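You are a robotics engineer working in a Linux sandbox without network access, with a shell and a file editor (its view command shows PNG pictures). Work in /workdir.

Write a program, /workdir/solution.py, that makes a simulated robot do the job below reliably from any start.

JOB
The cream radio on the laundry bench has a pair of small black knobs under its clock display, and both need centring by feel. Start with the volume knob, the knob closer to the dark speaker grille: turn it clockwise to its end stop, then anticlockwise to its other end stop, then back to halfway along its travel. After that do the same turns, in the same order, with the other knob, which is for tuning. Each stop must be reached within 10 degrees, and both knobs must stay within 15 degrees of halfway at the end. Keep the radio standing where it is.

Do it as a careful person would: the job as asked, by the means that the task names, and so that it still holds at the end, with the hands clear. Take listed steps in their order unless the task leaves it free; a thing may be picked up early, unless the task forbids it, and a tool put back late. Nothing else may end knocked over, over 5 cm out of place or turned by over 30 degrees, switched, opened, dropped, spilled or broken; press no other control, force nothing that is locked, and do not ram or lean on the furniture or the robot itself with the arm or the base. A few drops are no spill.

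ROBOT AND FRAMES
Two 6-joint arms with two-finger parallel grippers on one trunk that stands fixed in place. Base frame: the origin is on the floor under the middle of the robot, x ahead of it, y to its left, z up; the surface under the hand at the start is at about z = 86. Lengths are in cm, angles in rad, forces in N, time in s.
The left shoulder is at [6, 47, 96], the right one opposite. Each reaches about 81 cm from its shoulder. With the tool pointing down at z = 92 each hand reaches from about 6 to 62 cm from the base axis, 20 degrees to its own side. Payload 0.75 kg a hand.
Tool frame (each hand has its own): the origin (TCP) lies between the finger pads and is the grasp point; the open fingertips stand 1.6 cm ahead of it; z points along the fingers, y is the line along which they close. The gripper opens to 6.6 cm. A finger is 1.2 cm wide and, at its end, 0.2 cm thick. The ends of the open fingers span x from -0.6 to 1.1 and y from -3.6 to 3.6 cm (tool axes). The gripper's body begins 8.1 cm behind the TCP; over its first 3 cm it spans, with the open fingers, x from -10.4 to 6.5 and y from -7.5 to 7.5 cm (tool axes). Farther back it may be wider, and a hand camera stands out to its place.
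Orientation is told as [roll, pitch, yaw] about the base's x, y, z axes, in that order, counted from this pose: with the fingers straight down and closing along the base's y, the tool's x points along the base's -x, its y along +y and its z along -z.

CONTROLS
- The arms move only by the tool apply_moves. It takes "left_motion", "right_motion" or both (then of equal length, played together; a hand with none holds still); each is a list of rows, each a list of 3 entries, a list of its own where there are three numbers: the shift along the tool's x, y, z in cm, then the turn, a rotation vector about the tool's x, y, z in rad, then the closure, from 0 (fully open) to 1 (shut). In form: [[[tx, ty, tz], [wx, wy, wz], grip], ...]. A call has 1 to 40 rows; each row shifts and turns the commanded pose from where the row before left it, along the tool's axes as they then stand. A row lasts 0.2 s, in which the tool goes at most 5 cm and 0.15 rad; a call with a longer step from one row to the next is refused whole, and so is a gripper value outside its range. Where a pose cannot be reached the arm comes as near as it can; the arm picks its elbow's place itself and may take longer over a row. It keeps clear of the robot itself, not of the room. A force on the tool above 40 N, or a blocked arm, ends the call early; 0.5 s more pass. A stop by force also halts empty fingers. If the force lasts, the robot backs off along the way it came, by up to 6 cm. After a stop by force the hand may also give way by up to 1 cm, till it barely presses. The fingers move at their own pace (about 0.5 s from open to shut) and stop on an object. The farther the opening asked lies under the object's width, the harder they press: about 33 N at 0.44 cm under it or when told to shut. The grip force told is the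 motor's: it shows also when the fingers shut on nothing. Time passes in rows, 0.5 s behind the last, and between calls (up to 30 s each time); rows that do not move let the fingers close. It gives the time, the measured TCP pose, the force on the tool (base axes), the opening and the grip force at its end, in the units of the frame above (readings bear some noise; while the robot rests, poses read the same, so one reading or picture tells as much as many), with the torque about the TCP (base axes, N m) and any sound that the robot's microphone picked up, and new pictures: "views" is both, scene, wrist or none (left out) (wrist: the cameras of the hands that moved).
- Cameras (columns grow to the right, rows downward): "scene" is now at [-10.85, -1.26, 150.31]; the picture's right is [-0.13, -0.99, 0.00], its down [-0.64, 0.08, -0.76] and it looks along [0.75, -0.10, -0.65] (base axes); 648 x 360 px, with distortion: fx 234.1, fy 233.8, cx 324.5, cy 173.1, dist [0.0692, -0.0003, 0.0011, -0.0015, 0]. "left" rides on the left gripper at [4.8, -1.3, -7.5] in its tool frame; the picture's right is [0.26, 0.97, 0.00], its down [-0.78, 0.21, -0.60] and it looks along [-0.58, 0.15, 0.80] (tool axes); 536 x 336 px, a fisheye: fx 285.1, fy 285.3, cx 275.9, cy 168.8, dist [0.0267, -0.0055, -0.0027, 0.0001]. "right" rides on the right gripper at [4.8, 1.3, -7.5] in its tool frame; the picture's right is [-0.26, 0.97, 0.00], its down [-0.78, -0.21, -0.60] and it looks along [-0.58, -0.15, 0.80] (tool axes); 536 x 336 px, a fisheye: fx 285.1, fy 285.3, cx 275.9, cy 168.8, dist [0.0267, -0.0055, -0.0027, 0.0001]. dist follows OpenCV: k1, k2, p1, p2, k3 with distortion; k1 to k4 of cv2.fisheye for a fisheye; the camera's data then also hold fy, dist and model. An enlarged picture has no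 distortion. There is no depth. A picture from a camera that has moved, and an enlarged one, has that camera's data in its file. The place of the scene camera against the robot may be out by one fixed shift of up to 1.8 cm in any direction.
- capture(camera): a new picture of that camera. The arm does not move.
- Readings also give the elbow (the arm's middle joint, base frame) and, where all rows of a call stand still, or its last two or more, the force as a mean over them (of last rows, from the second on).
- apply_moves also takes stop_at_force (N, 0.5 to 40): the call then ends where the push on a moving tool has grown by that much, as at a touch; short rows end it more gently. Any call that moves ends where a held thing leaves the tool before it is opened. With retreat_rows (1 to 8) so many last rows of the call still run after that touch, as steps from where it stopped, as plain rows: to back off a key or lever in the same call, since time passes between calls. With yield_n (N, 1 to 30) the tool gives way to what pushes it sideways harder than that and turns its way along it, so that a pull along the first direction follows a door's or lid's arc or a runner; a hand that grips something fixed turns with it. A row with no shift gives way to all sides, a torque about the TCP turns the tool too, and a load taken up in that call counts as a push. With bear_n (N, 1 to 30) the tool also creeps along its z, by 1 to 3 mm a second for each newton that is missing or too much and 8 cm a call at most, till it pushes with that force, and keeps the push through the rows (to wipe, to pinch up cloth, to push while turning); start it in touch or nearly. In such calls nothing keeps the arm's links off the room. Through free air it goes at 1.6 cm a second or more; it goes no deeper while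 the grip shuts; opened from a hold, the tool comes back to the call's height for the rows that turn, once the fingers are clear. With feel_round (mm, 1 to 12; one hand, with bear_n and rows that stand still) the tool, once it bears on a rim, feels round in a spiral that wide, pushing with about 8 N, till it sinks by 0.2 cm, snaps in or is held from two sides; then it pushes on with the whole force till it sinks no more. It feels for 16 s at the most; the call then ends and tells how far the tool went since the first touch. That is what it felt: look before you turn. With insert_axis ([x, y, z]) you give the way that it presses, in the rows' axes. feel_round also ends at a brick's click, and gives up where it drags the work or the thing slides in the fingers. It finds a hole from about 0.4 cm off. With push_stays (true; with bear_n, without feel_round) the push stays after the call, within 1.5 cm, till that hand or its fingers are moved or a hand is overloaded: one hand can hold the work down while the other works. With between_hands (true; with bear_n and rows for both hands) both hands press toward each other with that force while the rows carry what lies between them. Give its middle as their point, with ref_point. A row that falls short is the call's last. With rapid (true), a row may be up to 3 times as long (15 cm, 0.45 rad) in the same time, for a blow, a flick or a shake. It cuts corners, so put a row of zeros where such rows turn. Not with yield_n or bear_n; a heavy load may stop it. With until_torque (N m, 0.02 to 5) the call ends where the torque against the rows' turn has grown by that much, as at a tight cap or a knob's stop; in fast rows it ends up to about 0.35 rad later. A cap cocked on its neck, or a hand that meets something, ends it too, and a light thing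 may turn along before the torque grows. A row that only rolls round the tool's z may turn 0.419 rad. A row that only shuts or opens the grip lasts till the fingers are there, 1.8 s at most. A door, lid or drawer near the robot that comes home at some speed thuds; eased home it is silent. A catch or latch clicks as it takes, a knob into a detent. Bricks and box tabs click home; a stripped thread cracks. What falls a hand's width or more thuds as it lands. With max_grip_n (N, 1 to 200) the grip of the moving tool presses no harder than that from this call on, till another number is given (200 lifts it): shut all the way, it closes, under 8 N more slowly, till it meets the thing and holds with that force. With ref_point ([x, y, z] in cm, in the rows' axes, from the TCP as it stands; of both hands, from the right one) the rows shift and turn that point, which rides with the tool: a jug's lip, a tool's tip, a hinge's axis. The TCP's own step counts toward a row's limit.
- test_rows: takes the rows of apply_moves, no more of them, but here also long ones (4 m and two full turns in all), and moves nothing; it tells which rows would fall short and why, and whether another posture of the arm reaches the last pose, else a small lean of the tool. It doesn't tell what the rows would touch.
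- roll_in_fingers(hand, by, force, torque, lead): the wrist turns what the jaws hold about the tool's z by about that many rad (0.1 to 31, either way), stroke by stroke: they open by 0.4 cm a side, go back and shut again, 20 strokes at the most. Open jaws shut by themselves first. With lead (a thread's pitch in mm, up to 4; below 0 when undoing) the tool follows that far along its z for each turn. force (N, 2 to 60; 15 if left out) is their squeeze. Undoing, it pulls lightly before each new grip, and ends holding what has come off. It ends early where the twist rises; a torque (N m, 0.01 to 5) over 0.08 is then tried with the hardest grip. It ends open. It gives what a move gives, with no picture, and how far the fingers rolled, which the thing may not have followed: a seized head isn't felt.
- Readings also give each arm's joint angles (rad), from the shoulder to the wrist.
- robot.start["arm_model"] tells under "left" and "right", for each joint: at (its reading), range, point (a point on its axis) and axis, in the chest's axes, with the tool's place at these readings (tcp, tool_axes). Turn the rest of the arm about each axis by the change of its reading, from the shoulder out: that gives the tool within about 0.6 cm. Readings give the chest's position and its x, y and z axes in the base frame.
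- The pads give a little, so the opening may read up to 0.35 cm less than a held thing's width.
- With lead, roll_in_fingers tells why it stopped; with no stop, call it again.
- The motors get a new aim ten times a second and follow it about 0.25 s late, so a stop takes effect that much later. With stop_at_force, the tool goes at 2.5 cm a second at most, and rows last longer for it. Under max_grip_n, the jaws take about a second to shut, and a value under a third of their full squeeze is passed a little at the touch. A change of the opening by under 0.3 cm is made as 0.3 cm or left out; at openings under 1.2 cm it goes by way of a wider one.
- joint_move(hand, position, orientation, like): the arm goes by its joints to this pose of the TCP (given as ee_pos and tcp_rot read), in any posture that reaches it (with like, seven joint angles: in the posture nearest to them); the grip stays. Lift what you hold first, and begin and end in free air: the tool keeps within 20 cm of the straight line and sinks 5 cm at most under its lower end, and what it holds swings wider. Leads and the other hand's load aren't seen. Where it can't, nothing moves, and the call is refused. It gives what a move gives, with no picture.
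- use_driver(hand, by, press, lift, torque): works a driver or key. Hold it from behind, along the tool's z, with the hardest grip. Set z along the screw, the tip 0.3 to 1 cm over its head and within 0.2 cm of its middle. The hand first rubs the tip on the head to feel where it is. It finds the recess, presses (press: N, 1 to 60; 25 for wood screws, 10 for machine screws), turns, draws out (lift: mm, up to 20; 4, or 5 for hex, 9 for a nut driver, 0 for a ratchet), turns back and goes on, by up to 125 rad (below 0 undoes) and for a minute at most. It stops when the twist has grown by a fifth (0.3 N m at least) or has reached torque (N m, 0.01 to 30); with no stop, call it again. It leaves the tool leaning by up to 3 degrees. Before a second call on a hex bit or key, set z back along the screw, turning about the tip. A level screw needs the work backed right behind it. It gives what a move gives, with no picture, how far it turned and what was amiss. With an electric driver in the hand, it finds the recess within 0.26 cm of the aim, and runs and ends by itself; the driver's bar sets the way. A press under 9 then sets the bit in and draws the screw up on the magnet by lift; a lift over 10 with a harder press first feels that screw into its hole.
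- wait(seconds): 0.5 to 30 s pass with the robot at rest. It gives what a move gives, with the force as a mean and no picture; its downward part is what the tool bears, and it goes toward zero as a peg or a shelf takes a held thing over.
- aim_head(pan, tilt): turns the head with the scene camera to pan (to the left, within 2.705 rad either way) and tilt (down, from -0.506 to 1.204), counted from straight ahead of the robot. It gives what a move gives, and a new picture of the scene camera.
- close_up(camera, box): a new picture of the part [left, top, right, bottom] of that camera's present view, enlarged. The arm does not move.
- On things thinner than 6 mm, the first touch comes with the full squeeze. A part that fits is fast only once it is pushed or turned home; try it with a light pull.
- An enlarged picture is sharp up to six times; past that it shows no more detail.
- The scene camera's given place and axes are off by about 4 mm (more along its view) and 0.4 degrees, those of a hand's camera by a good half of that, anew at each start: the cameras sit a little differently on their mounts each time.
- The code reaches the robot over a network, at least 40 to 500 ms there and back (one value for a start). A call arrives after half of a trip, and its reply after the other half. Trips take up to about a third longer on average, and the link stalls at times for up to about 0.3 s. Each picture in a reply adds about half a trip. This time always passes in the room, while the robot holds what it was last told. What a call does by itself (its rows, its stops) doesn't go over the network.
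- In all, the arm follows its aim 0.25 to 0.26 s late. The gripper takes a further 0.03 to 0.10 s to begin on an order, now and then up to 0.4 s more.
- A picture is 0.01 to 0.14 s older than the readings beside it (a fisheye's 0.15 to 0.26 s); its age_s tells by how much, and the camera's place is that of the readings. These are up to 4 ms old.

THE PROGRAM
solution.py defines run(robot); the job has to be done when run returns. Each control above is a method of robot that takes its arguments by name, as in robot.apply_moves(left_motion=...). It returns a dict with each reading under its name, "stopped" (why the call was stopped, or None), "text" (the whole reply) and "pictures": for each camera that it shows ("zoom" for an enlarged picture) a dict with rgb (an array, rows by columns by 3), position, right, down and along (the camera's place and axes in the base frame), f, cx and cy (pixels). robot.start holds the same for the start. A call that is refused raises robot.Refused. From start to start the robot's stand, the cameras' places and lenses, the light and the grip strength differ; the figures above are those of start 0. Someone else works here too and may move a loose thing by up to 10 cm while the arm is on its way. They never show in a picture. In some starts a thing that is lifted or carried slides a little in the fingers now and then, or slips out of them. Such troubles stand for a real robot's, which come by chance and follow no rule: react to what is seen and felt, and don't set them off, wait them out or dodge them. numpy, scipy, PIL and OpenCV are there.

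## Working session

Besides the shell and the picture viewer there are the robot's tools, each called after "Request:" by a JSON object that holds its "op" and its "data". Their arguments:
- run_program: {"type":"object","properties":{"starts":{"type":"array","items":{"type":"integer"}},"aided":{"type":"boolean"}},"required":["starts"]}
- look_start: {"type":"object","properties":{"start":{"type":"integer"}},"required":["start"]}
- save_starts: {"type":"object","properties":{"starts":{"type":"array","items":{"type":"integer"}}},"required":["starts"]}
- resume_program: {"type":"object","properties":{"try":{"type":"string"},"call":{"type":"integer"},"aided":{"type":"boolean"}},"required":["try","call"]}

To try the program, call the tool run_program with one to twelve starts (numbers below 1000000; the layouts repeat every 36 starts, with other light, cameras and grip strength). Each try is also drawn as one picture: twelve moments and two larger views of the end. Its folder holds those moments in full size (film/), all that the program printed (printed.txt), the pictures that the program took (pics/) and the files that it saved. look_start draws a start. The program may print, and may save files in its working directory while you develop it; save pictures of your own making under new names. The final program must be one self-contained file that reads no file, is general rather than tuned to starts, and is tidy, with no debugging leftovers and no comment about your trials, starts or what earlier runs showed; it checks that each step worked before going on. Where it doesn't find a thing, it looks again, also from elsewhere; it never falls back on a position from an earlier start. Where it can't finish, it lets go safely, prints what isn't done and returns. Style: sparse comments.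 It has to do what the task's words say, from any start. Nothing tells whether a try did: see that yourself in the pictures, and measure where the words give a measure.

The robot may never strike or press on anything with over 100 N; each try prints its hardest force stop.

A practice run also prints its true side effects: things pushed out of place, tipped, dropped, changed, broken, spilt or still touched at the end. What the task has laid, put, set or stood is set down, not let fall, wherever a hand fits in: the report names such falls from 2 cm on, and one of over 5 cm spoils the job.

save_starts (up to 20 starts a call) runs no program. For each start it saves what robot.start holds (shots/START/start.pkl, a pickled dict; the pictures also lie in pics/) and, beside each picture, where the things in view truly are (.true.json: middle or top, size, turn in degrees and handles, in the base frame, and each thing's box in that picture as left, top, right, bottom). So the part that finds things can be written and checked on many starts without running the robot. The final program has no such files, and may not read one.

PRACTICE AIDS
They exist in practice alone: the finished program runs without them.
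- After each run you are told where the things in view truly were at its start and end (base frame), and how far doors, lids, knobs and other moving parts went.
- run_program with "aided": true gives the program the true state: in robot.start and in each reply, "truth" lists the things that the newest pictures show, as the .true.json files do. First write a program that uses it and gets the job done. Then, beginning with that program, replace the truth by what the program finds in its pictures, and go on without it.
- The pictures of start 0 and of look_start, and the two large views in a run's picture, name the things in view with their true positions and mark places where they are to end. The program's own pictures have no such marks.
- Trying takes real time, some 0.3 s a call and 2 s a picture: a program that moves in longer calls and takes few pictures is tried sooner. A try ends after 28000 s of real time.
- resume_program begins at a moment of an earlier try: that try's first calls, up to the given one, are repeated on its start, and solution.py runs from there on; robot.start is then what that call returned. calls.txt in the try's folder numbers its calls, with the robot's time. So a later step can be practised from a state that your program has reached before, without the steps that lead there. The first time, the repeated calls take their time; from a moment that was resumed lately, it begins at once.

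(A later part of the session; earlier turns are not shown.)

View /workdir/pics/survey0.png

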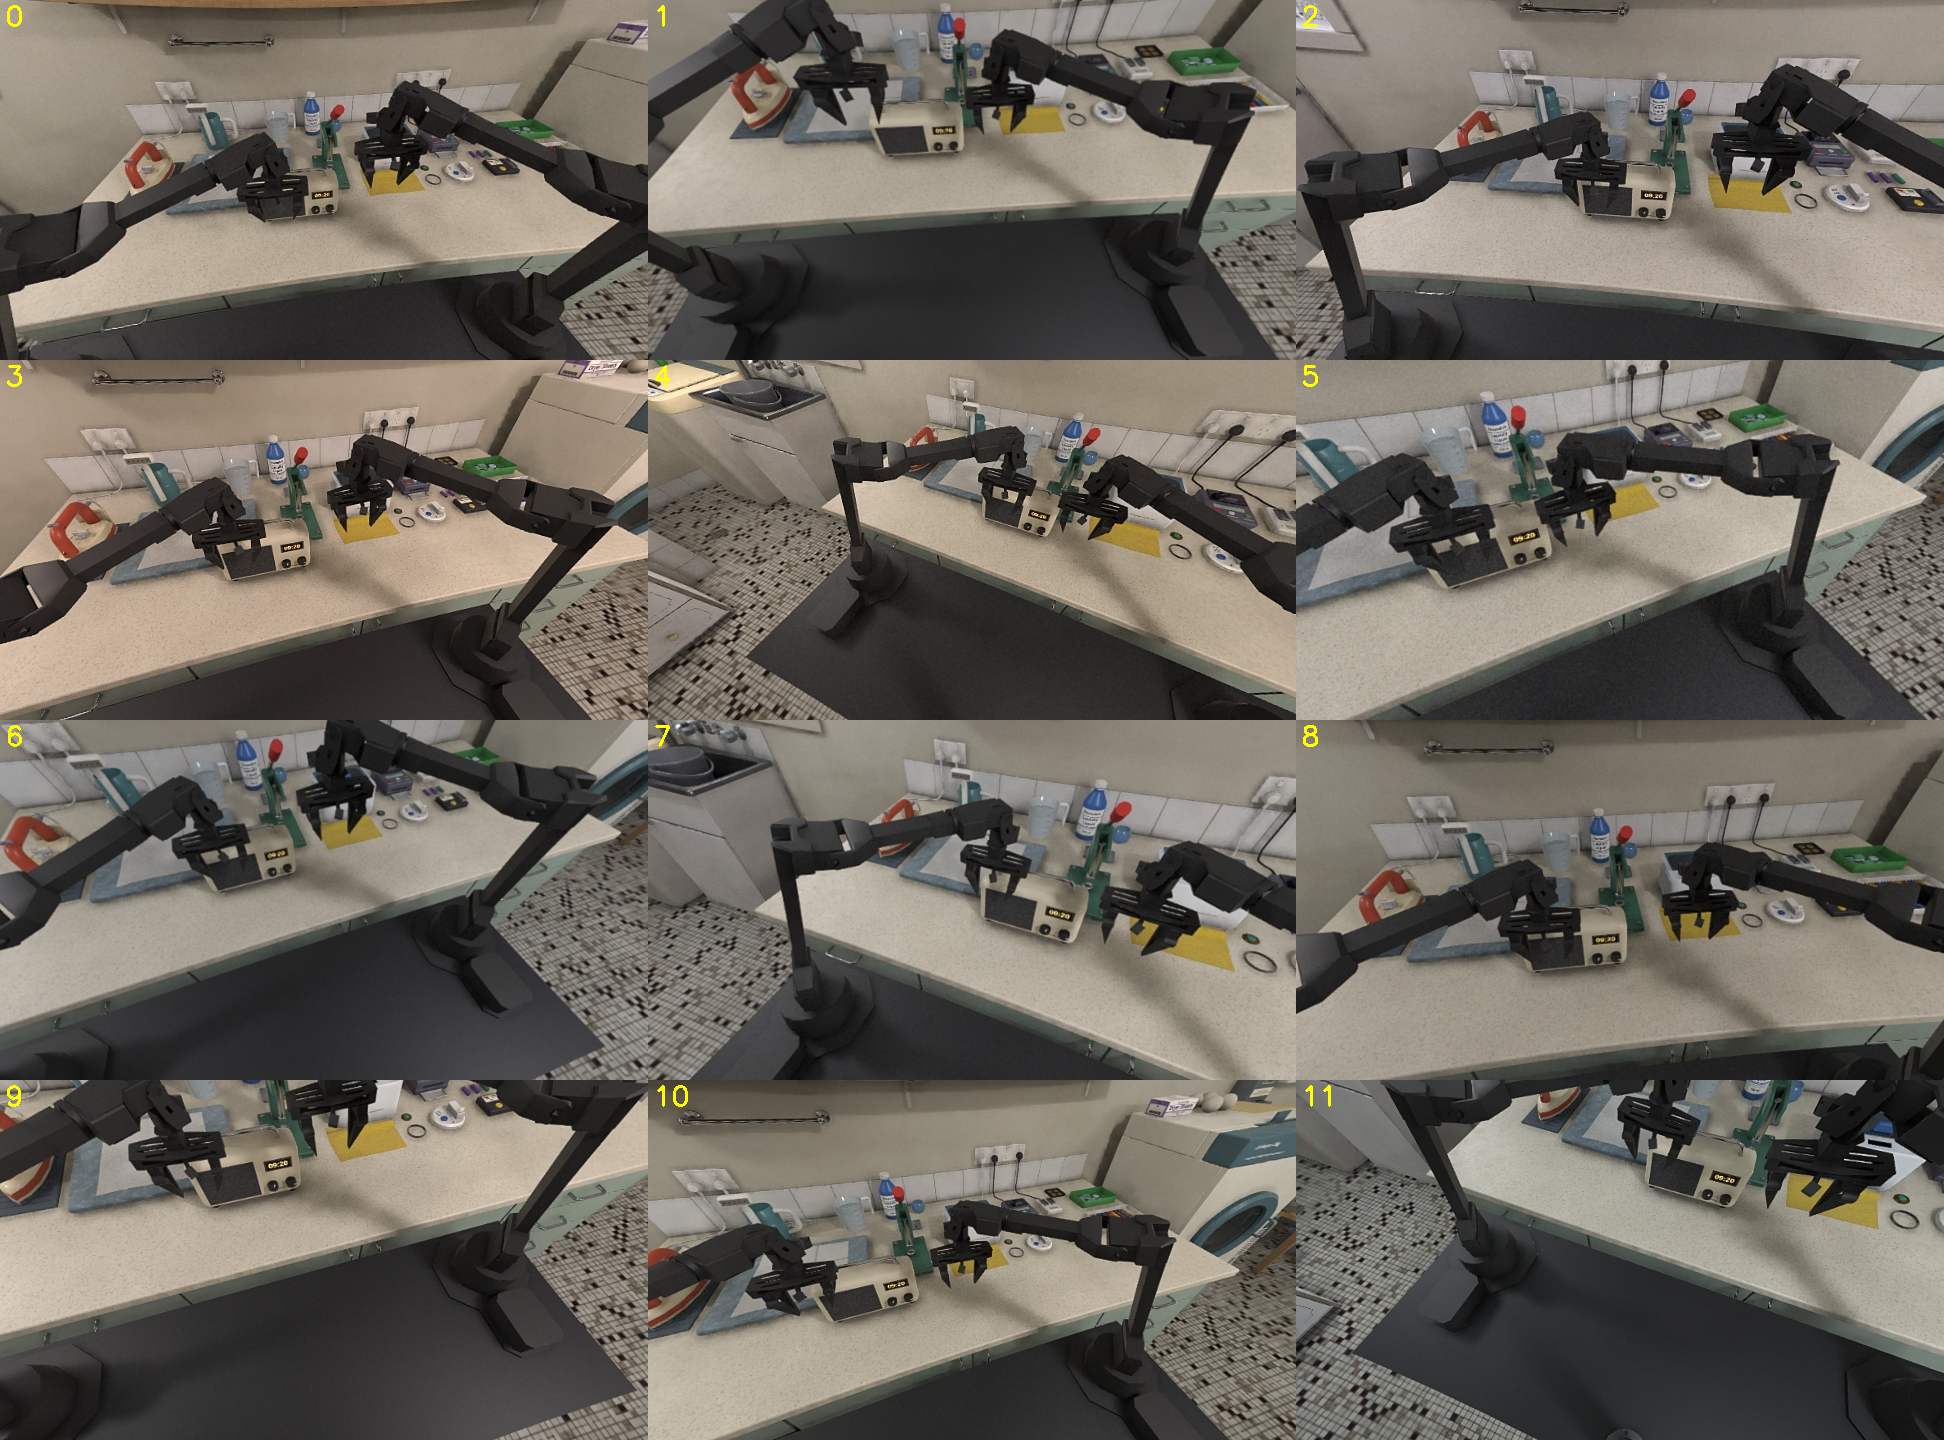

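View /workdir/pics/survey2.png

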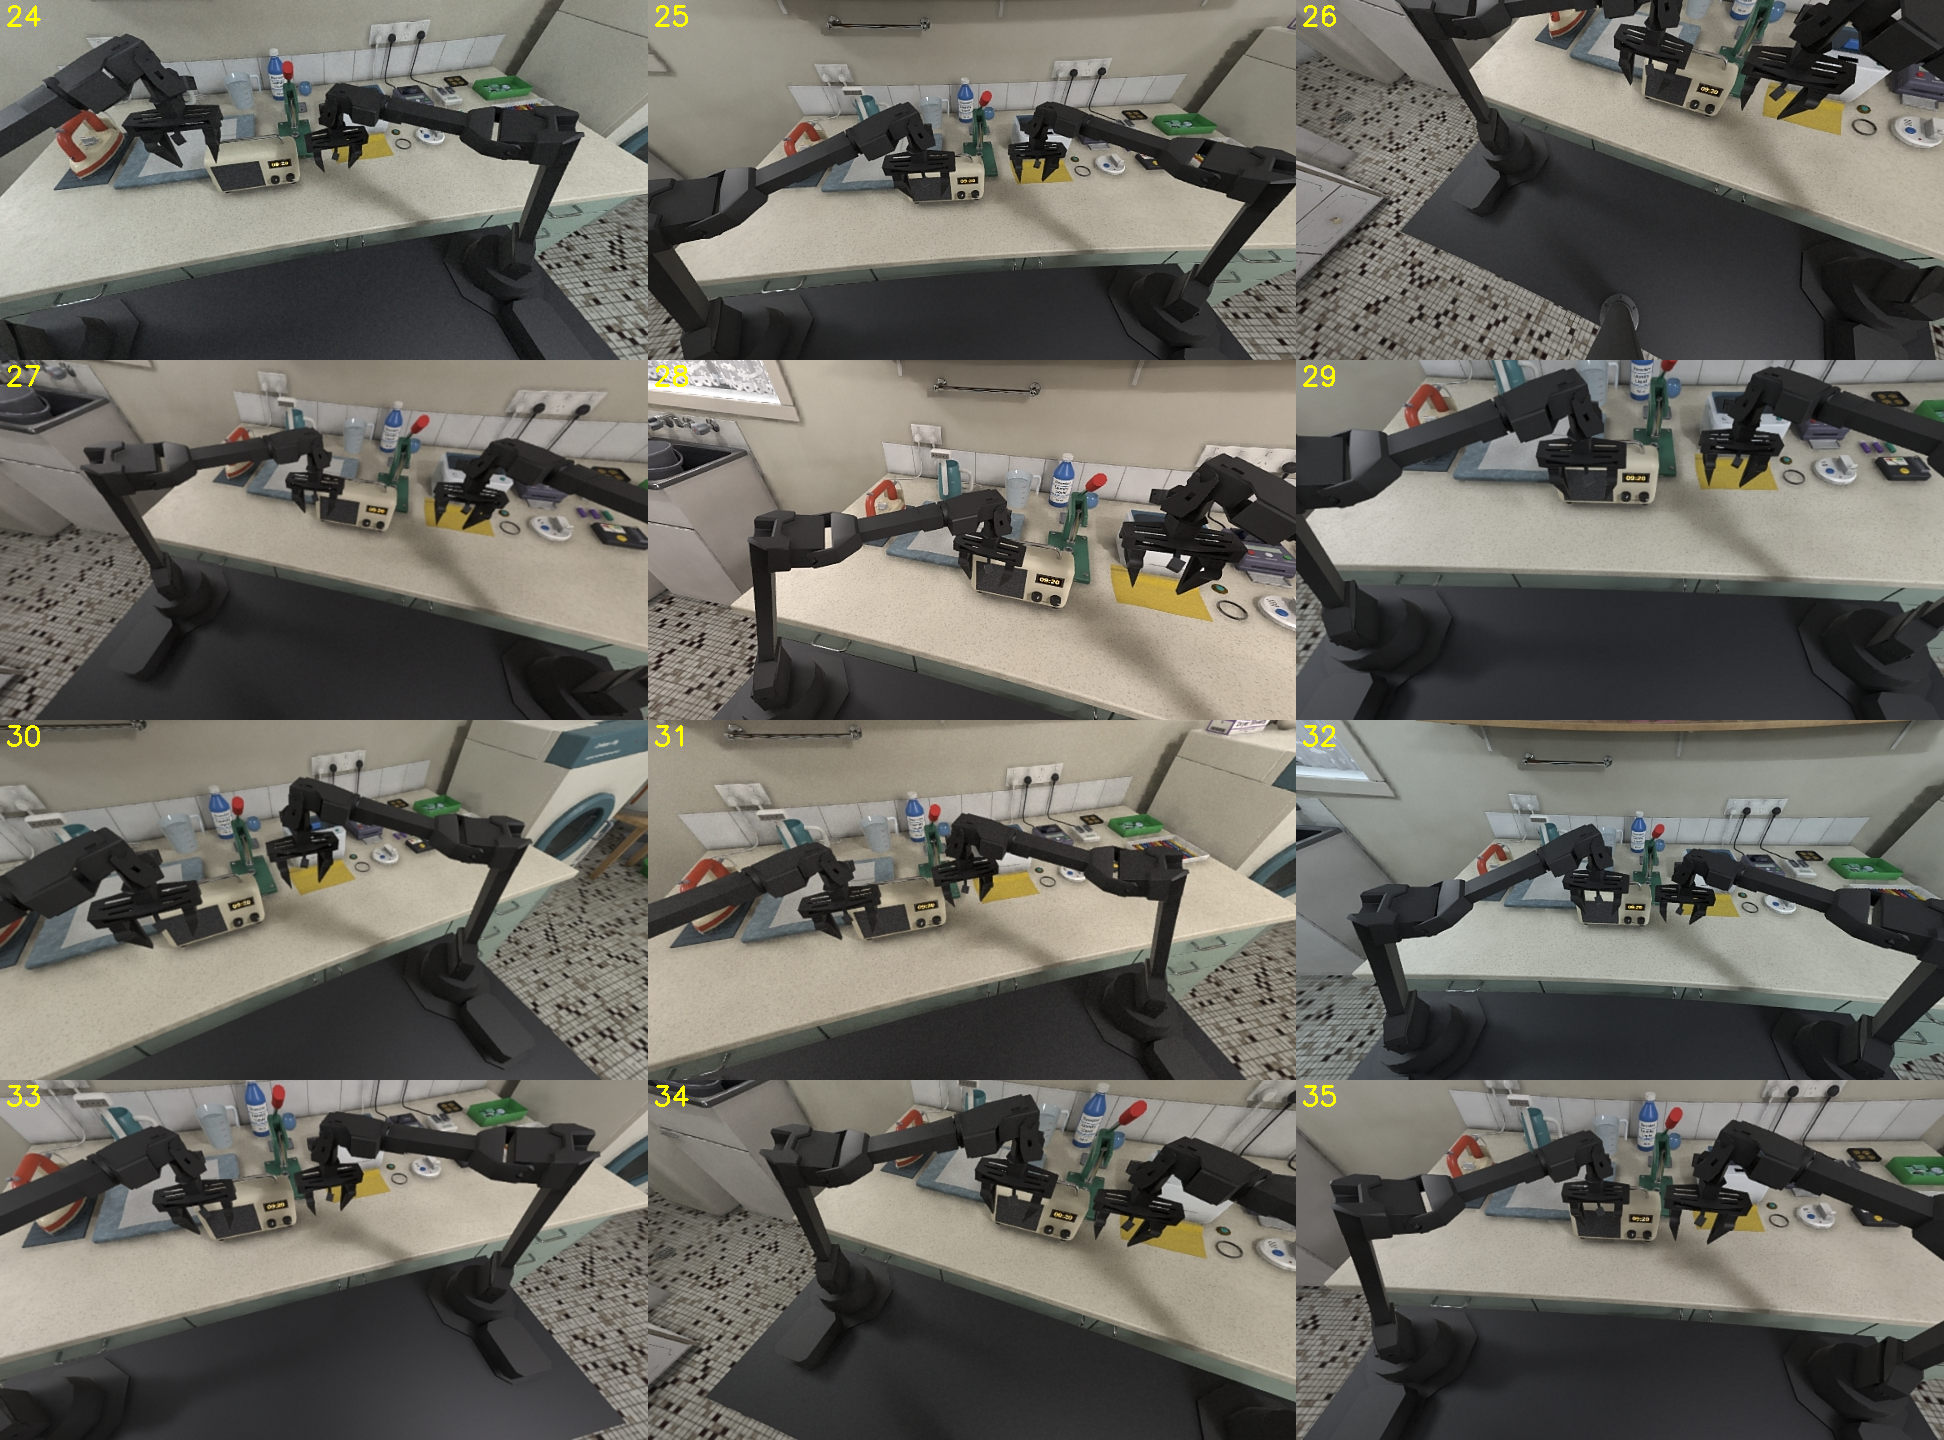

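```bash
cd /workdir; cat > lib0.py <<'E'
import numpy as np, cv2, pickle
from scipy.spatial.transform import Rotation as Rot
R0=np.diag([-1.,1,-1])
def rot_of(rpy): return Rot.from_euler('xyz',rpy).as_matrix()@R0
def rpy_of(R): return Rot.from_matrix(R@R0).as_euler('xyz')
def pose(r,h): return np.array(r[h+'_ee_pos'],float), rot_of(r[h+'_tcp_rot'])
def rv(v): return Rot.from_rotvec(v).as_matrix()
def rows_between(p0,Ra,p1,Rb,grip,step=3.0,turn=0.12,nmin=1):
    w=Rot.from_matrix(Ra.T@Rb).as_rotvec()
    n=int(max(nmin,np.ceil(np.linalg.norm(p1-p0)/step),np.ceil(np.linalg.norm(w)/turn)))
    rows=[];R=Ra
    for i in range(n):
        rows.append([list(map(float,R.T@(p1-p0)/n)),list(map(float,w/n)),float(grip)])
        R=R@rv(w/n)
    return rows
def pitched(th): return rot_of([0,-(np.pi/2-np.radians(th)),0])
def show(r,h,tag=''):
    print(tag,'t',r['time_s'],r[h+'_ee_pos'],r[h+'_tcp_rot'],'F',r[h+'_contact_force'],'T',r[h+'_torque'],'gap',r[h+'_finger_gap'],r[h+'_grip_force'],'q',r[h+'_joint angles'],r['stopped'])
E
cat lib0.py > solution.py; cat >> solution.py <<'E'
def run(robot):
    r=robot.start
    T={t['name']:t for t in r['truth']}
    k=np.array(T['radio volume knob']['centre'])
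    pl,Rl=pose(r,'left'); pr,Rr=pose(r,'right')
    r=robot.apply_moves(left_motion=rows_between(pl,Rl,np.array([24,30,112.]),Rl,0))
    print(r['text'])
    r=robot.aim_head(pan=0,tilt=0.8)
    print(r['text'])
    c=r['pictures']['scene']
    r=robot.close_up(camera='scene',box=[270,130,378,190])
    print(r['text'], {a:(b if a!='rgb' else b.shape) for a,b in r['pictures']['zoom'].items()})
    r=robot.close_up(camera='scene',box=[240,110,420,210])
    R=pitched(25)
    p=k-R[:,2]*10
    r=robot.apply_moves(right_motion=rows_between(pr,Rr,p,R,0),views='both')
    print('aim',p,rpy_of(R)); show(r,'right')
    r=robot.apply_moves(right_motion=[[[0,0,0],[0,0,0],0]]*3)
    show(r,'right')
    r=robot.close_up(camera='right',box=[168,60,368,260])
    print(r['text'], {a:(b if a!='rgb' else b.shape) for a,b in r['pictures']['zoom'].items()})
    r=robot.close_up(camera='scene',box=[240,140,420,280])
    r=robot.apply_moves(right_motion=[[[0,0,2],[0,0,0],0.35]]*3,views='both')
    show(r,'right')
    r=robot.close_up(camera='right',box=[168,60,368,260])
    # left camera views the right hand from the side
    z=np.array([0.15,-0.5,-0.85]); z/=np.linalg.norm(z)
    x=np.array([0,0.85,-0.5]); x-=z*(x@z); x/=np.linalg.norm(x)
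    Rv=np.column_stack([x,np.cross(z,x),z])
    p0,Ra=pose(r,'left')
    rows=rows_between(p0,Ra,np.array([28,22,94.]),Rv,0)
    print(robot.test_rows(left_motion=rows)['text'])
    r=robot.apply_moves(left_motion=rows,views='both')
    show(r,'left')
    r=robot.close_up(camera='left',box=[130,40,400,300])
E
```

```text
(no output)
```

Request:
{"op": "run_program", "data": {"starts": [0], "aided": true}}

```text
start 0: the program crashed; ended at 11 s after 10 calls; force stops 0; side effects: none; picture: runs/003_start0/film.png
truly, at the start (base frame, cm): radio volume knob middle [40.0, -4.7, 91.6], turned to 20.0 degrees (shut 0.0, open 270.0); radio tuning knob middle [40.0, -9.4, 91.6], turned to 90.0 degrees (shut 0.0, open 270.0); radio middle [45.1, 0.5, 95.6], turned -90.0 degrees; stud press lever middle [55.3, -13.0, 116.9], turned to -0.0 degrees (shut 0.0, open 32.0); stud press ram middle [64.4, -13.0, 97.6], slid to -0.0 (shut 0.0, open 3.1); ultrasonic cleaner time button middle [65.8, -32.5, 97.8], slid to -0.0 (shut 0.0, open 0.2); yellow bib middle [56.9, -36.9, 86.1], its own corners [[49.1, -48.0, 86.1], [64.2, -48.0, 86.1], [64.6, -26.3, 86.1], [48.9, -26.2, 86.1]], 100% lying open
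truly, at the end (base frame, cm): radio volume knob middle [40.0, -4.7, 91.6], turned to 20.0 degrees (shut 0.0, open 270.0); radio tuning knob middle [40.0, -9.4, 91.6], turned to 90.0 degrees (shut 0.0, open 270.0); radio middle [45.1, 0.5, 95.6], turned -90.0 degrees; stud press ram middle [64.4, -13.0, 97.6], slid to -0.0 (shut 0.0, open 3.1); stud press lever middle [55.3, -13.0, 116.9], turned to -0.0 degrees (shut 0.0, open 32.0); yellow bib middle [56.9, -36.9, 86.1], its own corners [[49.1, -48.0, 86.1], [64.2, -48.0, 86.1], [64.6, -26.3, 86.1], [48.9, -26.2, 86.1]], 100% lying open; white napkin middle [66.5, 23.9, 88.2], its own corners [[52.2, 38.4, 88.3], [52.1, 10.3, 88.3], [80.3, 9.9, 88.3], [80.4, 38.0, 88.3]], 100% lying open; pressing board middle [66.5, 24.0, 87.1], turned -90.0 degrees
truly, parts that move: radio volume knob turns from 0 (shut) to 270 (open) degrees: 20 at the start, 20 to 20 on the way, 20 at the end; radio tuning knob turns from 0 (shut) to 270 (open) degrees: 90 at the start, 90 to 90 on the way, 90 at the end; stud press lever turns from 0 (shut) to 32 (open) degrees: -0 at the start, -0 to -0 on the way, -0 at the end; stud press ram slides from 0 (shut) to 31 (open) mm: -0 at the start, -0 to -0 on the way, -0 at the end; ultrasonic cleaner time button slides from 0 (shut) to 2 (open) mm: -0 at the start, -0 to -0 on the way, -0 at the end
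, [0.0, 1.0, 0.0], [0.0, 0.0, 1.0]]
head pan, tilt: [-0.127, 0.707]
time_s: 3.7
left_ee_pos: [24.24, 29.9, 111.88]
left_tcp_rot: [0.007, 0.005, 0.0]
left_contact_force: [8.8, -9.7, 6.0]
left_torque: [-0.17, -0.3, 0.02]
left_finger_gap: 6.6
left_grip_force: 0.1
left_joint angles: [0.754, -0.339, 0.0, 1.723, 0.0, 1.766, 0.754]
left_elbow: [2.8, 50.0, 126.29]
right_ee_pos: [28.85, -20.54, 113.04]
right_tcp_rot: [-0.007, 0.007, 0.0]
right_contact_force: [1.9, 1.2, 2.0]
right_torque: [-0.18, 0.01, -0.04]
right_finger_gap: 6.6
right_grip_force: 0.0
right_joint angles: [0.857, 0.002, 0.0, 1.333, 0.002, 1.817, 0.857]
right_elbow: [9.9, -42.48, 126.0]
chest position: [-0.0, 0.01, 96.01]
chest axes: [[1.0, 0.0, 0.0], [0.0, 1.0, 0.0], [0.0, 0.0, 1.0]]
head pan, tilt: [0.0, 0.798]
5.99 times; it has an f, cx and cy of its own {'position': array([-11.29,  -0.  , 149.43]), 'right': array([ 1.e-04, -1.e+00,  0.e+00]), 'down': array([-7.159e-01, -1.000e-04, -6.982e-01]), 'along': array([ 6.982e-01,  1.000e-04, -7.159e-01]), 'f': 1402.2, 'cx': 326.5, 'cy': 257.7, 'age_s': 0.029, 'rgb': (359, 648, 3)}
aim [30.93692213 -4.7        95.82618262] [ 0.         -1.13446401  0.        ]
 t 7.0 [31.03, -5.09, 95.97] [-0.012, -1.129, 0.012] F [-0.4, -16.0, 0.1] T [0.1, 0.27, 0.18] gap 6.6 0.0 q [1.405, 0.414, 0.0, 1.742, -1.271, 1.204, 2.056] None
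 t 8.4 [31.08, -5.02, 96.0] [-0.005, -1.134, 0.003] F [-1.1, -14.3, 0.9] T [0.13, 0.31, 0.18] gap 6.6 0.0 q [1.407, 0.417, 0.0, 1.738, -1.276, 1.208, 2.063] None
2.45 times; it has an f, cx and cy of its own {'position': array([22.24, -3.77, 94.84]), 'right': array([0.1094, 0.9669, 0.2308]), 'down': array([-0.2134, -0.2039,  0.9555]), 'along': array([ 0.9709, -0.1538,  0.184 ]), 'f': 699.5, 'cx': 290.7, 'cy': 293.2, 'age_s': 0.231, 'rgb': (536, 536, 3)}
 t 10.3 [36.2, -5.03, 93.53] [-0.007, -1.133, 0.002] F [-5.6, -16.5, 3.1] T [-0.11, -0.02, -0.32] gap 4.3 0.1 q [1.29, 0.494, 0.0, 1.702, -1.344, 1.107, 2.077] None
Traceback (most recent call last):
  File "solution.py", line 48, in run
    p0,Ra=pose(r,'left')
          ~~~~^^^^^^^^^^
  File "solution.py", line 6, in pose
    def pose(r,h): return np.array(r[h+'_ee_pos'],float), rot_of(r[h+'_tcp_rot'])
                                   ~^^^^^^^^^^^^^
KeyError: 'left_ee_pos'
```

```bash
cd /workdir; ls -R runs/003_start0; cat runs/003_start0/calls.txt | cut -c1-200
```

```text
runs/003_start0:
calls.txt
film
film.png
pics
printed.txt
solution.py

runs/003_start0/film:
00_0s.png
01_0s.png
02_4s.png
03_4s.png
04_4s.png
05_7s.png
06_7s.png
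07_10s.png
08_10s.png
09_10s.png
10_11s.png
11_11s.png

runs/003_start0/pics:
000_left.json
000_left.png
000_right.json
000_right.png
000_scene.json
000_scene.png
002_scene.json
002_scene.png
003_zoom.json
003_zoom.png
004_zoom.json
004_zoom.png
005_right.json
005_right.png
005_scene.json
005_scene.png
007_zoom.json
007_zoom.png
008_zoom.json
008_zoom.png
009_right.json
009_right.png
009_scene.json
009_scene.png
010_zoom.json
010_zoom.png
1 2.4 s apply_moves
2 3.7 s aim_head
3 4.0 s close_up
4 4.2 s close_up
5 7.0 s apply_moves
6 8.4 s apply_moves
7 8.6 s close_up
8 8.9 s close_up
9 10.3 s apply_moves
10 10.7 s close_up
```

View /workdir/runs/003_start0/film.png

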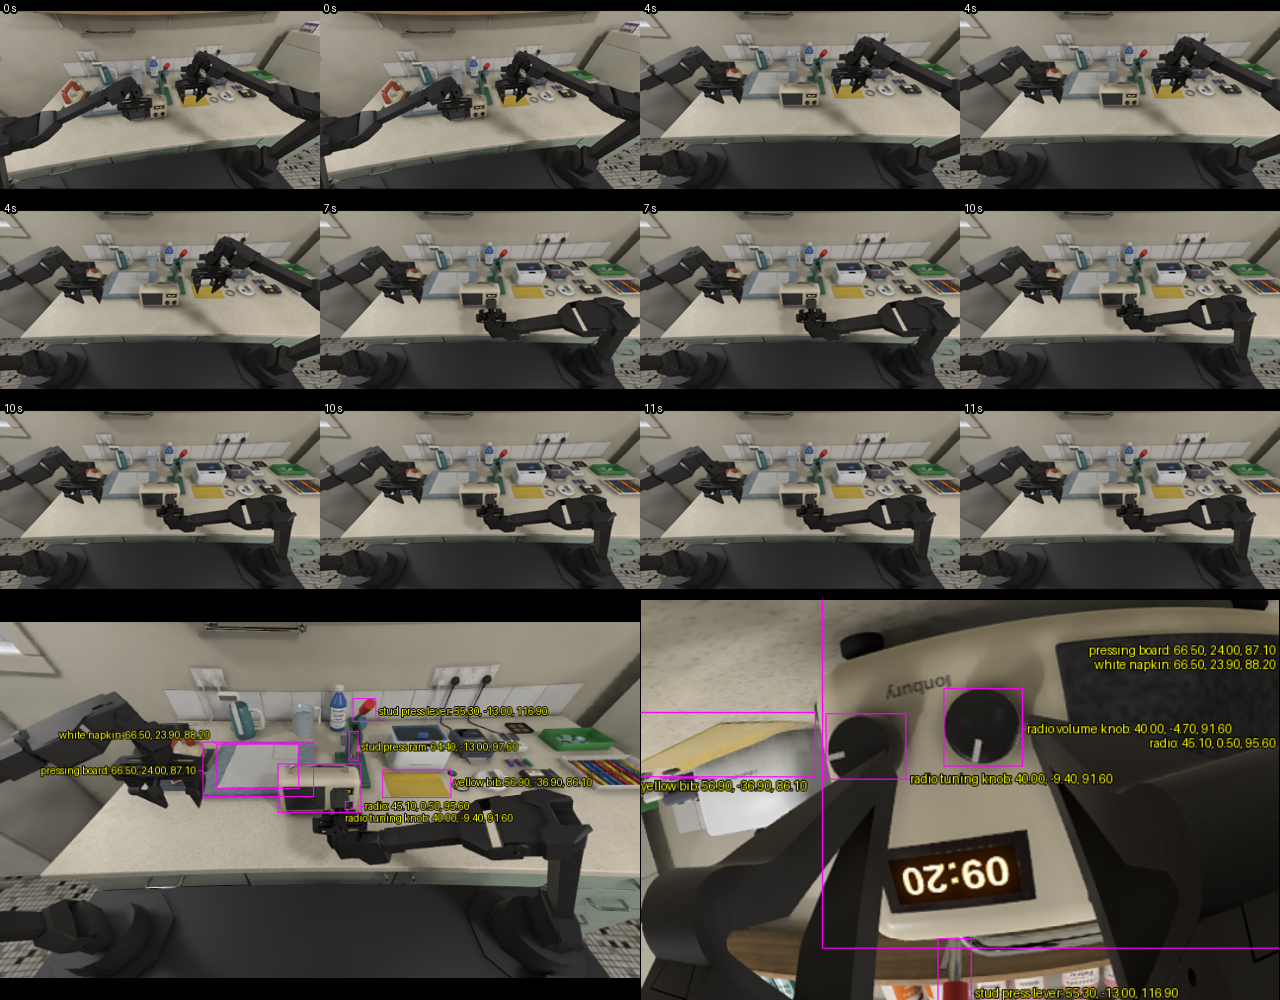

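```bash
cd /workdir; cat > mont.py <<'E'
import sys, cv2, numpy as np
def mont(files,out,cols=3,h=None):
    ims=[cv2.imread(f) for f in files]
    if h: ims=[cv2.resize(i,(int(i.shape[1]*h/i.shape[0]),h),interpolation=cv2.INTER_AREA if i.shape[0]>h else cv2.INTER_CUBIC) for i in ims]
    H=max(i.shape[0] for i in ims); W=max(i.shape[1] for i in ims)
    n=(len(ims)+cols-1)//cols
    M=np.zeros((n*H,cols*W,3),np.uint8)
    for k,(i,f) in enumerate(zip(ims,files)):
        i=i.copy(); cv2.putText(i,f.split('/')[-1][:-4],(4,16),0,0.5,(0,255,255),1)
        M[k//cols*H:k//cols*H+i.shape[0],k%cols*W:k%cols*W+i.shape[1]]=i
    cv2.imwrite(out,M)
if __name__=='__main__':
    mont(sys.argv[3:],'pics/m.png',int(sys.argv[1]),int(sys.argv[2]) or None)
E
P=runs/003_start0/pics; python3 mont.py 3 0 $P/003_zoom.png $P/004_zoom.png $P/008_zoom.png $P/005_right.png $P/007_zoom.png $P/010_zoom.png
```

```text
(no output)
```

View /workdir/pics/m.png

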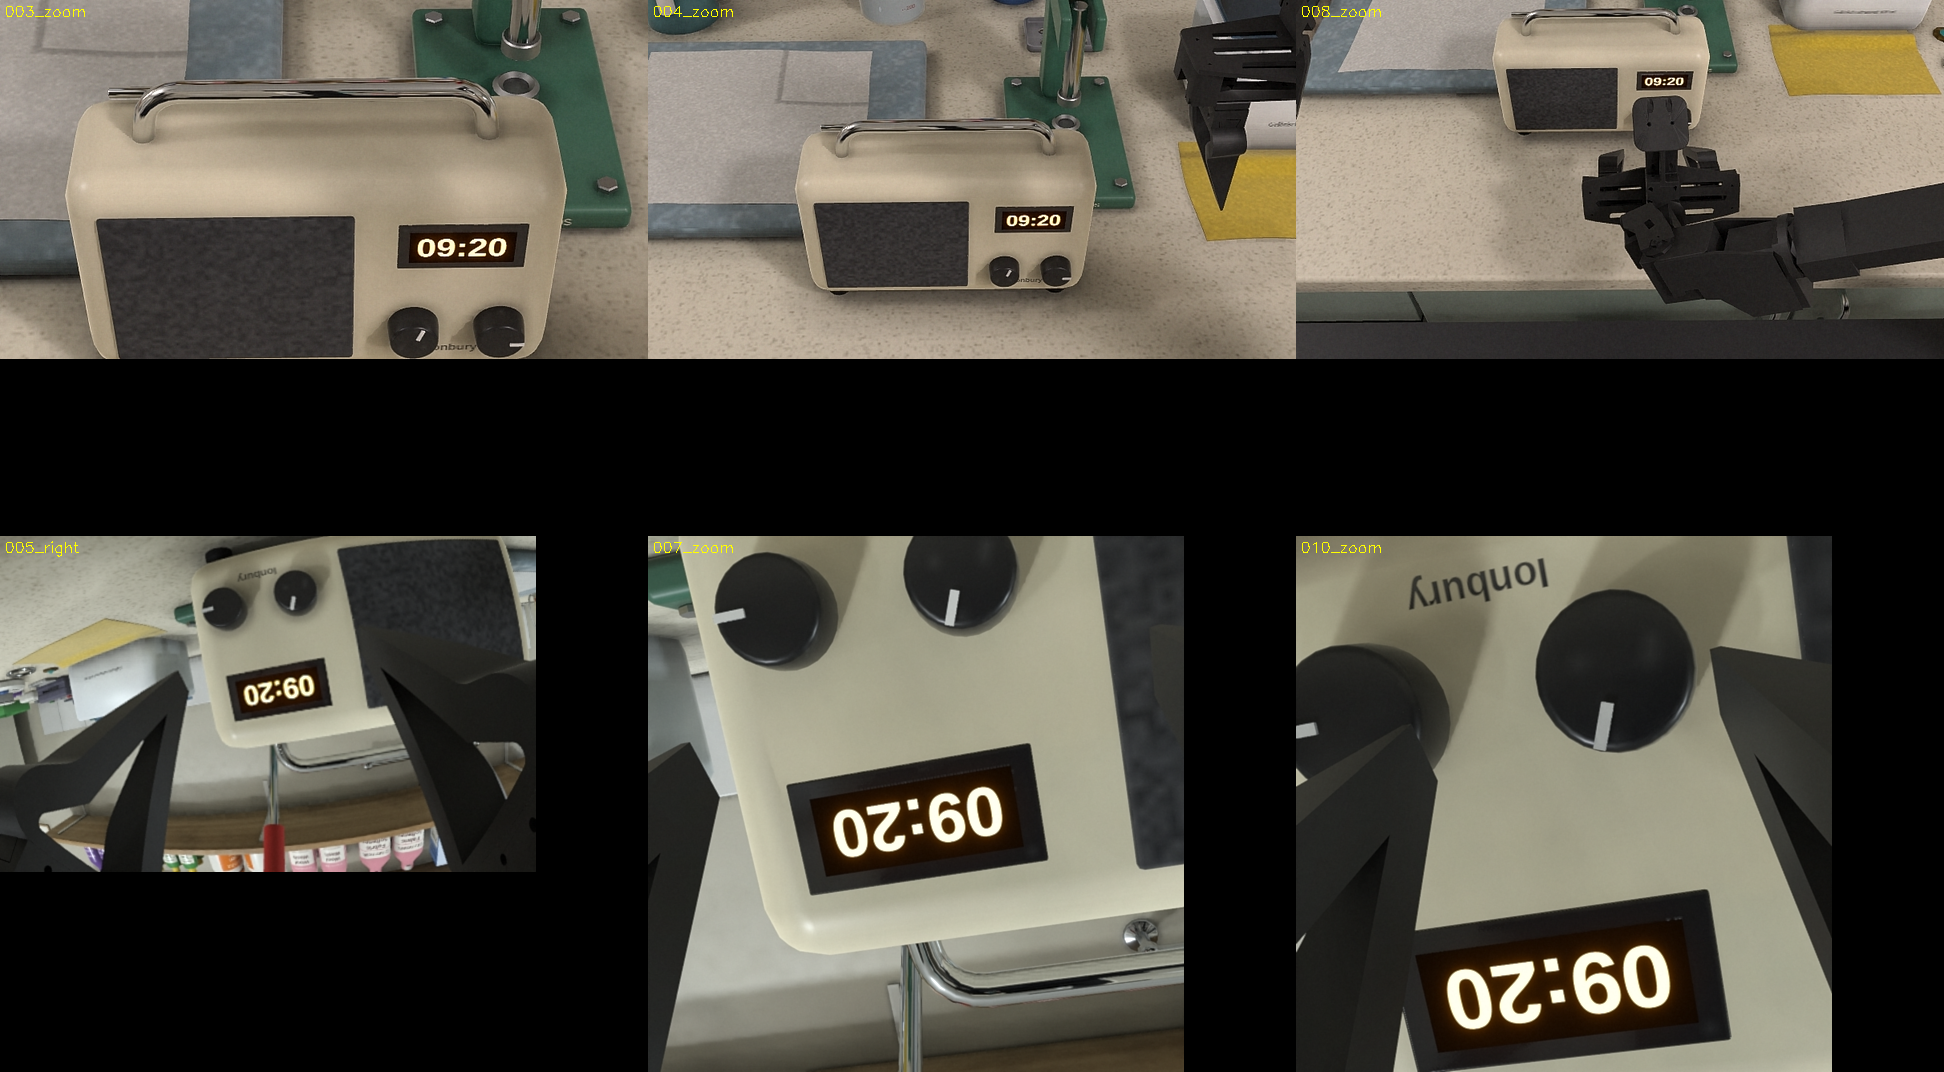

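```bash
cd /workdir; cat >> lib0.py <<'E'
class Rec:
    def __init__(s,robot): s.r=robot; s.log=[]; s.Refused=robot.Refused; s.start=robot.start; s.last=robot.start
    def __getattr__(s,n):
        def f(**k):
            r=getattr(s.r,n)(**k); s.log.append((n,k,r))
            if 'left_ee_pos' in r: s.last=r
            return r
        return f
    def save(s): pickle.dump([('start',{},s.start)]+s.log,open('log.pkl','wb'))
def proj(pic,P):
    d=np.atleast_2d(P)-pic['position']
    c=np.stack([d@pic['right'],d@pic['down'],d@pic['along']],-1)
    return c[:,:2]/c[:,2:]*pic['f']+[pic['cx'],pic['cy']]
E
cat lib0.py > solution.py; cat >> solution.py <<'E'
def run(robot):
    robot=Rec(robot)
    try: body(robot)
    finally: robot.save()
def body(robot):
    r=robot.start
    T={t['name']:t for t in r['truth']}
    k=np.array(T['radio volume knob']['centre'])
    pl,Rl=pose(r,'left'); pr,Rr=pose(r,'right')
    r=robot.apply_moves(left_motion=rows_between(pl,Rl,np.array([24,30,112.]),Rl,0))
    r=robot.aim_head(pan=0,tilt=0.8)
    sc=r['pictures']['scene']
    robot.close_up(camera='scene',box=[270,140,378,200])
    cur=[pr,Rr]
    def go(p,R,g,**kw):
        r=robot.apply_moves(right_motion=rows_between(cur[0],cur[1],p,R,g)+[[[0,0,0],[0,0,0],g]]*2,**kw)
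        cur[:]=[p,R]; print('aim',p.round(2),rpy_of(R).round(3)); show(r,'right')
        return r
    def zoom(P,w):
        u=proj(sc,P)[0]
        return robot.close_up(camera='scene',box=[int(u[0]-w),int(u[1]-w*0.75),int(u[0]+w),int(u[1]+w*.75)])
    # gripper shape: side view (tool y along the line of sight)
    c=np.array([24,0,108.])
    v=c-sc['position']; v/=np.linalg.norm(v)
    z=np.array([0,1.,0]); y=-v-z*(z@-v); y/=np.linalg.norm(y)
    R=np.column_stack([np.cross(y,z),y,z])
    if R[2,0]>0: R=R@np.diag([-1,-1,1])
    go(np.array([24,-10,112.]),Rr,0.4)
    r=go(c+z*8,R,0.4); zoom(c,65); zoom(c+z*6,30)
    R2=R@rv([0,0,np.pi/2])
    if R2[2,0]>0: R2=R@rv([0,0,-np.pi/2])
    r=go(c+z*8,R2,0.4); zoom(c,65); zoom(c+z*6,30)
    Rp=pitched(28)
    ax=np.array([1.,0,0])
    go(k+[-14,0,8],Rp,0.0)
    for d in (12,8):
        go(k+[-d,0,1.5],Rp,0.0,views='wrist')
    for ph in (0,15,30,15,0,-15,-30,-15,0):
        R=rv(ax*np.radians(ph))@Rp
        go(k+[-4,0,0]-R[:,2]*0.8,R,0.35,views='wrist')
    zoom(k+[-8,0,2],55)
    go(k+[-12,0,4],Rp,0.0,views='wrist')
E
```

```text
(no output)
```

Request:
{"op": "run_program", "data": {"starts": [0], "aided": true}}

```text
start 0: the program ran to its end; ended at 35 s after 24 calls; force stops 0; side effects: none; picture: runs/004_start0/film.png
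truly, at the start (base frame, cm): radio volume knob middle [40.0, -4.7, 91.6], turned to 20.0 degrees (shut 0.0, open 270.0); radio tuning knob middle [40.0, -9.4, 91.6], turned to 90.0 degrees (shut 0.0, open 270.0); radio middle [45.1, 0.5, 95.6], turned -90.0 degrees; stud press lever middle [55.3, -13.0, 116.9], turned to -0.0 degrees (shut 0.0, open 32.0); stud press ram middle [64.4, -13.0, 97.6], slid to -0.0 (shut 0.0, open 3.1); ultrasonic cleaner time button middle [65.8, -32.5, 97.8], slid to -0.0 (shut 0.0, open 0.2); yellow bib middle [56.9, -36.9, 86.1], its own corners [[49.1, -48.0, 86.1], [64.2, -48.0, 86.1], [64.6, -26.3, 86.1], [48.9, -26.2, 86.1]], 100% lying open
truly, at the end (base frame, cm): radio volume knob middle [40.0, -4.7, 91.6], turned to 20.0 degrees (shut 0.0, open 270.0); radio tuning knob middle [40.0, -9.4, 91.6], turned to 90.0 degrees (shut 0.0, open 270.0); radio middle [45.1, 0.5, 95.6], turned -90.0 degrees; stud press lever middle [55.3, -13.0, 116.9], turned to -0.0 degrees (shut 0.0, open 32.0); white napkin middle [66.5, 23.9, 88.2], its own corners [[52.2, 38.4, 88.3], [52.1, 10.3, 88.3], [80.3, 9.9, 88.3], [80.4, 38.0, 88.3]], 100% lying open; pressing board middle [66.5, 24.0, 87.1], turned -90.0 degrees; stud press ram middle [64.4, -13.0, 97.6], slid to -0.0 (shut 0.0, open 3.1)
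truly, parts that move: radio volume knob turns from 0 (shut) to 270 (open) degrees: 20 at the start, 20 to 20 on the way, 20 at the end; radio tuning knob turns from 0 (shut) to 270 (open) degrees: 90 at the start, 90 to 90 on the way, 90 at the end; stud press lever turns from 0 (shut) to 32 (open) degrees: -0 at the start, -0 to -0 on the way, -0 at the end; stud press ram slides from 0 (shut) to 31 (open) mm: -0 at the start, -0 to -0 on the way, -0 at the end; ultrasonic cleaner time button slides from 0 (shut) to 2 (open) mm: -0 at the start, -0 to -0 on the way, -0 at the end
  -1.082  0.   ]
 t 17.2 [26.75, 12.58, 104.04] [-1.531, -1.009, 3.1] F [-9.1, -14.9, 3.0] T [-0.25, 0.21, -0.2] gap 6.6 0.0 q [1.091, 0.473, 0.0, 1.641, 2.342, 0.686, -3.044] None
aim [32.  -4.7 93.1] [ 0.    -1.082  0.   ]
 t 18.7 [25.88, 16.03, 105.56] [-1.539, -0.989, 3.107] F [-7.0, -19.8, 0.1] T [0.3, 0.08, 0.18] gap 6.6 0.0 q [1.141, 0.531, 0.0, 1.489, 2.321, 0.59, -3.004] None
aim [35.29 -4.7  91.98] [ 0.    -1.082  0.   ]
 t 20.3 [25.71, 19.47, 105.95] [-1.548, -0.988, 3.112] F [-5.9, -16.4, 0.7] T [0.29, 0.07, 0.16] gap 4.3 0.0 q [1.175, 0.625, 0.0, 1.309, 2.274, 0.513, -2.93] None
aim [35.29 -4.8  91.96] [ 0.519 -1.021 -0.453]
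 t 22.1 [25.56, 19.56, 105.95] [-1.362, -1.218, 3.044] F [-9.9, -20.8, 1.0] T [-0.04, 0.04, -0.16] gap 4.3 0.1 q [1.14, 0.646, 0.0, 1.229, 1.929, 0.567, -2.377] None
aim [35.29 -4.89 91.93] [ 0.888 -0.871 -0.755]
 t 23.8 [25.61, 19.6, 105.93] [-0.821, -1.426, 2.614] F [-11.7, -21.1, 0.1] T [0.02, 0.02, -0.41] gap 4.3 0.0 q [1.103, 0.695, 0.0, 1.122, 1.716, 0.689, -1.944] None
aim [35.29 -4.8  91.96] [ 0.519 -1.021 -0.453]
 t 25.7 [25.95, 20.05, 103.43] [-1.267, -1.229, 2.957] F [8.5, 18.9, -5.8] T [0.21, 0.1, 0.25] gap 4.3 0.1 q [1.136, 0.693, 0.0, 1.211, 1.92, 0.571, -2.367] None
aim [35.29 -4.7  91.98] [ 0.    -1.082  0.   ]
 t 27.5 [25.85, 20.05, 103.59] [-1.483, -0.998, 3.056] F [8.1, 21.0, -4.8] T [0.01, -0.09, 0.07] gap 4.3 0.1 q [1.176, 0.667, 0.0, 1.292, 2.26, 0.503, -2.916] None
aim [35.29 -4.6  91.96] [-0.519 -1.021  0.453]
 t 28.6 [26.0, 20.11, 103.91] [-1.529, -0.946, 3.07] F [8.9, 20.2, -3.2] T [0.18, 0.12, 0.28] gap 4.3 0.1 q [1.183, 0.667, 0.0, 1.297, 2.344, 0.501, -3.042] None
aim [35.29 -4.51 91.93] [-0.888 -0.871  0.755]
 t 29.6 [26.01, 20.1, 103.86] [-1.522, -0.948, 3.065] F [4.9, 10.3, -5.1] T [0.27, 0.38, 0.21] gap 4.3 0.0 q [1.183, 0.667, 0.0, 1.297, 2.344, 0.497, -3.042] None
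aim [35.29 -4.6  91.96] [-0.519 -1.021  0.453]
 t 31.4 [25.8, 19.92, 104.59] [-1.35, -1.147, 3.012] F [-5.7, -11.0, -4.0] T [-0.08, 0.07, -0.36] gap 4.3 0.1 q [1.147, 0.665, 0.0, 1.229, 1.957, 0.536, -2.477] None
aim [35.29 -4.7  91.98] [ 0.    -1.082  0.   ]
 t 33.1 [25.78, 19.81, 106.19] [-1.061, -1.356, 2.829] F [-11.2, -21.4, -1.0] T [-0.03, 0.02, -0.35] gap 4.3 0.1 q [1.11, 0.689, 0.0, 1.121, 1.712, 0.653, -2.016] None
aim [28.  -4.7 95.6] [ 0.    -1.082  0.   ]
 t 35.2 [27.63, 12.39, 104.9] [-0.941, -1.363, 2.712] F [11.7, 19.4, -3.0] T [-0.2, -0.17, -0.3] gap 6.6 0.0 q [1.004, 0.51, 0.0, 1.473, 1.824, 0.782, -2.204] None
```

```bash
cd /workdir; P=runs/004_start0/pics; ls $P runs/004_start0; head -12 runs/004_start0/printed.txt; python3 mont.py 3 0 $P/0{03,06,07,09,10}_zoom.png
```

```text
runs/004_start0:
calls.txt
film
film.png
log.pkl
pics
printed.txt
solution.py

runs/004_start0/pics:
000_left.json
000_left.png
000_right.json
000_right.png
000_scene.json
000_scene.png
002_scene.json
002_scene.png
003_zoom.json
003_zoom.png
007_zoom.json
007_zoom.png
008_zoom.json
008_zoom.png
010_zoom.json
010_zoom.png
011_zoom.json
011_zoom.png
014_right.json
014_right.png
015_right.json
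015_right.png
016_right.json
016_right.png
017_right.json
017_right.png
019_right.json
019_right.png
020_right.json
020_right.png
021_right.json
021_right.png
023_right.json
023_right.png
024_right.json
024_right.png
025_right.json
025_right.png
026_right.json
026_right.png
028_zoom.json
028_zoom.png
029_right.json
029_right.png
aim [ 24. -10. 112.] [-0.007  0.007 -0.   ]
 t 6.0 [23.97, -10.21, 112.07] [-0.009, 0.007, 0.002] F [-7.0, -18.4, -14.8] T [0.36, -0.09, 0.05] gap 4.0 0.0 q [1.115, 0.216, 0.0, 1.082, 0.003, 1.854, 1.114] None
aim [ 24.   8. 108.] [ 1.571 -0.706  0.   ]
 t 10.0 [23.76, 7.8, 107.87] [1.552, -0.712, 0.012] F [-7.4, -12.9, 0.7] T [-0.34, -0.05, -0.18] gap 4.0 0.0 q [1.1, 0.257, 0.0, 1.854, 2.344, 0.688, -1.621] None
aim [ 24.   8. 108.] [-1.571 -0.865 -3.142]
 t 14.1 [23.91, 7.88, 107.94] [-1.546, -0.991, 3.129] F [-6.5, -13.6, -0.6] T [0.29, 0.2, 0.17] gap 4.0 0.0 q [1.093, 0.26, 0.0, 1.845, 2.325, 0.695, -3.044] None
aim [26.  -4.7 99.6] [ 0.    -1.082  0.   ]
 t 15.5 [24.2, 7.87, 107.9] [-1.541, -1.002, 3.11] F [0.6, -3.9, 0.6] T [0.24, 0.08, 0.3] gap 6.6 0.0 q [1.093, 0.26, 0.0, 1.843, 2.339, 0.681, -3.044] None
aim [28.  -4.7 93.1] [ 0.    -1.082  0.   ]
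 t 17.2 [26.75, 12.58, 104.04] [-1.531, -1.009, 3.1] F [-9.1, -14.9, 3.0] T [-0.25, 0.21, -0.2] gap 6.6 0.0 q [1.091, 0.473, 0.0, 1.641, 2.342, 0.686, -3.044] None
aim [32.  -4.7 93.1] [ 0.    -1.082  0.   ]
 t 18.7 [25.88, 16.03, 105.56] [-1.539, -0.989, 3.107] F [-7.0, -19.8, 0.1] T [0.3, 0.08, 0.18] gap 6.6 0.0 q [1.141, 0.531, 0.0, 1.489, 2.321, 0.59, -3.004] None[ WARN:0@0.044] global loadsave.cpp:275 findDecoder imread_('runs/004_start0/pics/006_zoom.png'): can't open/read file: check file path/integrity
[ WARN:0@0.055] global loadsave.cpp:275 findDecoder imread_('runs/004_start0/pics/009_zoom.png'): can't open/read file: check file path/integrity
Traceback (most recent call last):
  File "/workdir/mont.py", line 13, in <module>
    mont(sys.argv[3:],'pics/m.png',int(sys.argv[1]),int(sys.argv[2]) or None)
    ~~~~^^^^^^^^^^^^^^^^^^^^^^^^^^^^^^^^^^^^^^^^^^^^^^^^^^^^^^^^^^^^^^^^^^^^^
  File "/workdir/mont.py", line 5, in mont
    H=max(i.shape[0] for i in ims); W=max(i.shape[1] for i in ims)
  File "/workdir/mont.py", line 5, in <genexpr>
    H=max(i.shape[0] for i in ims); W=max(i.shape[1] for i in ims)
          ^^^^^^^
AttributeError: 'NoneType' object has no attribute 'shape'
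```

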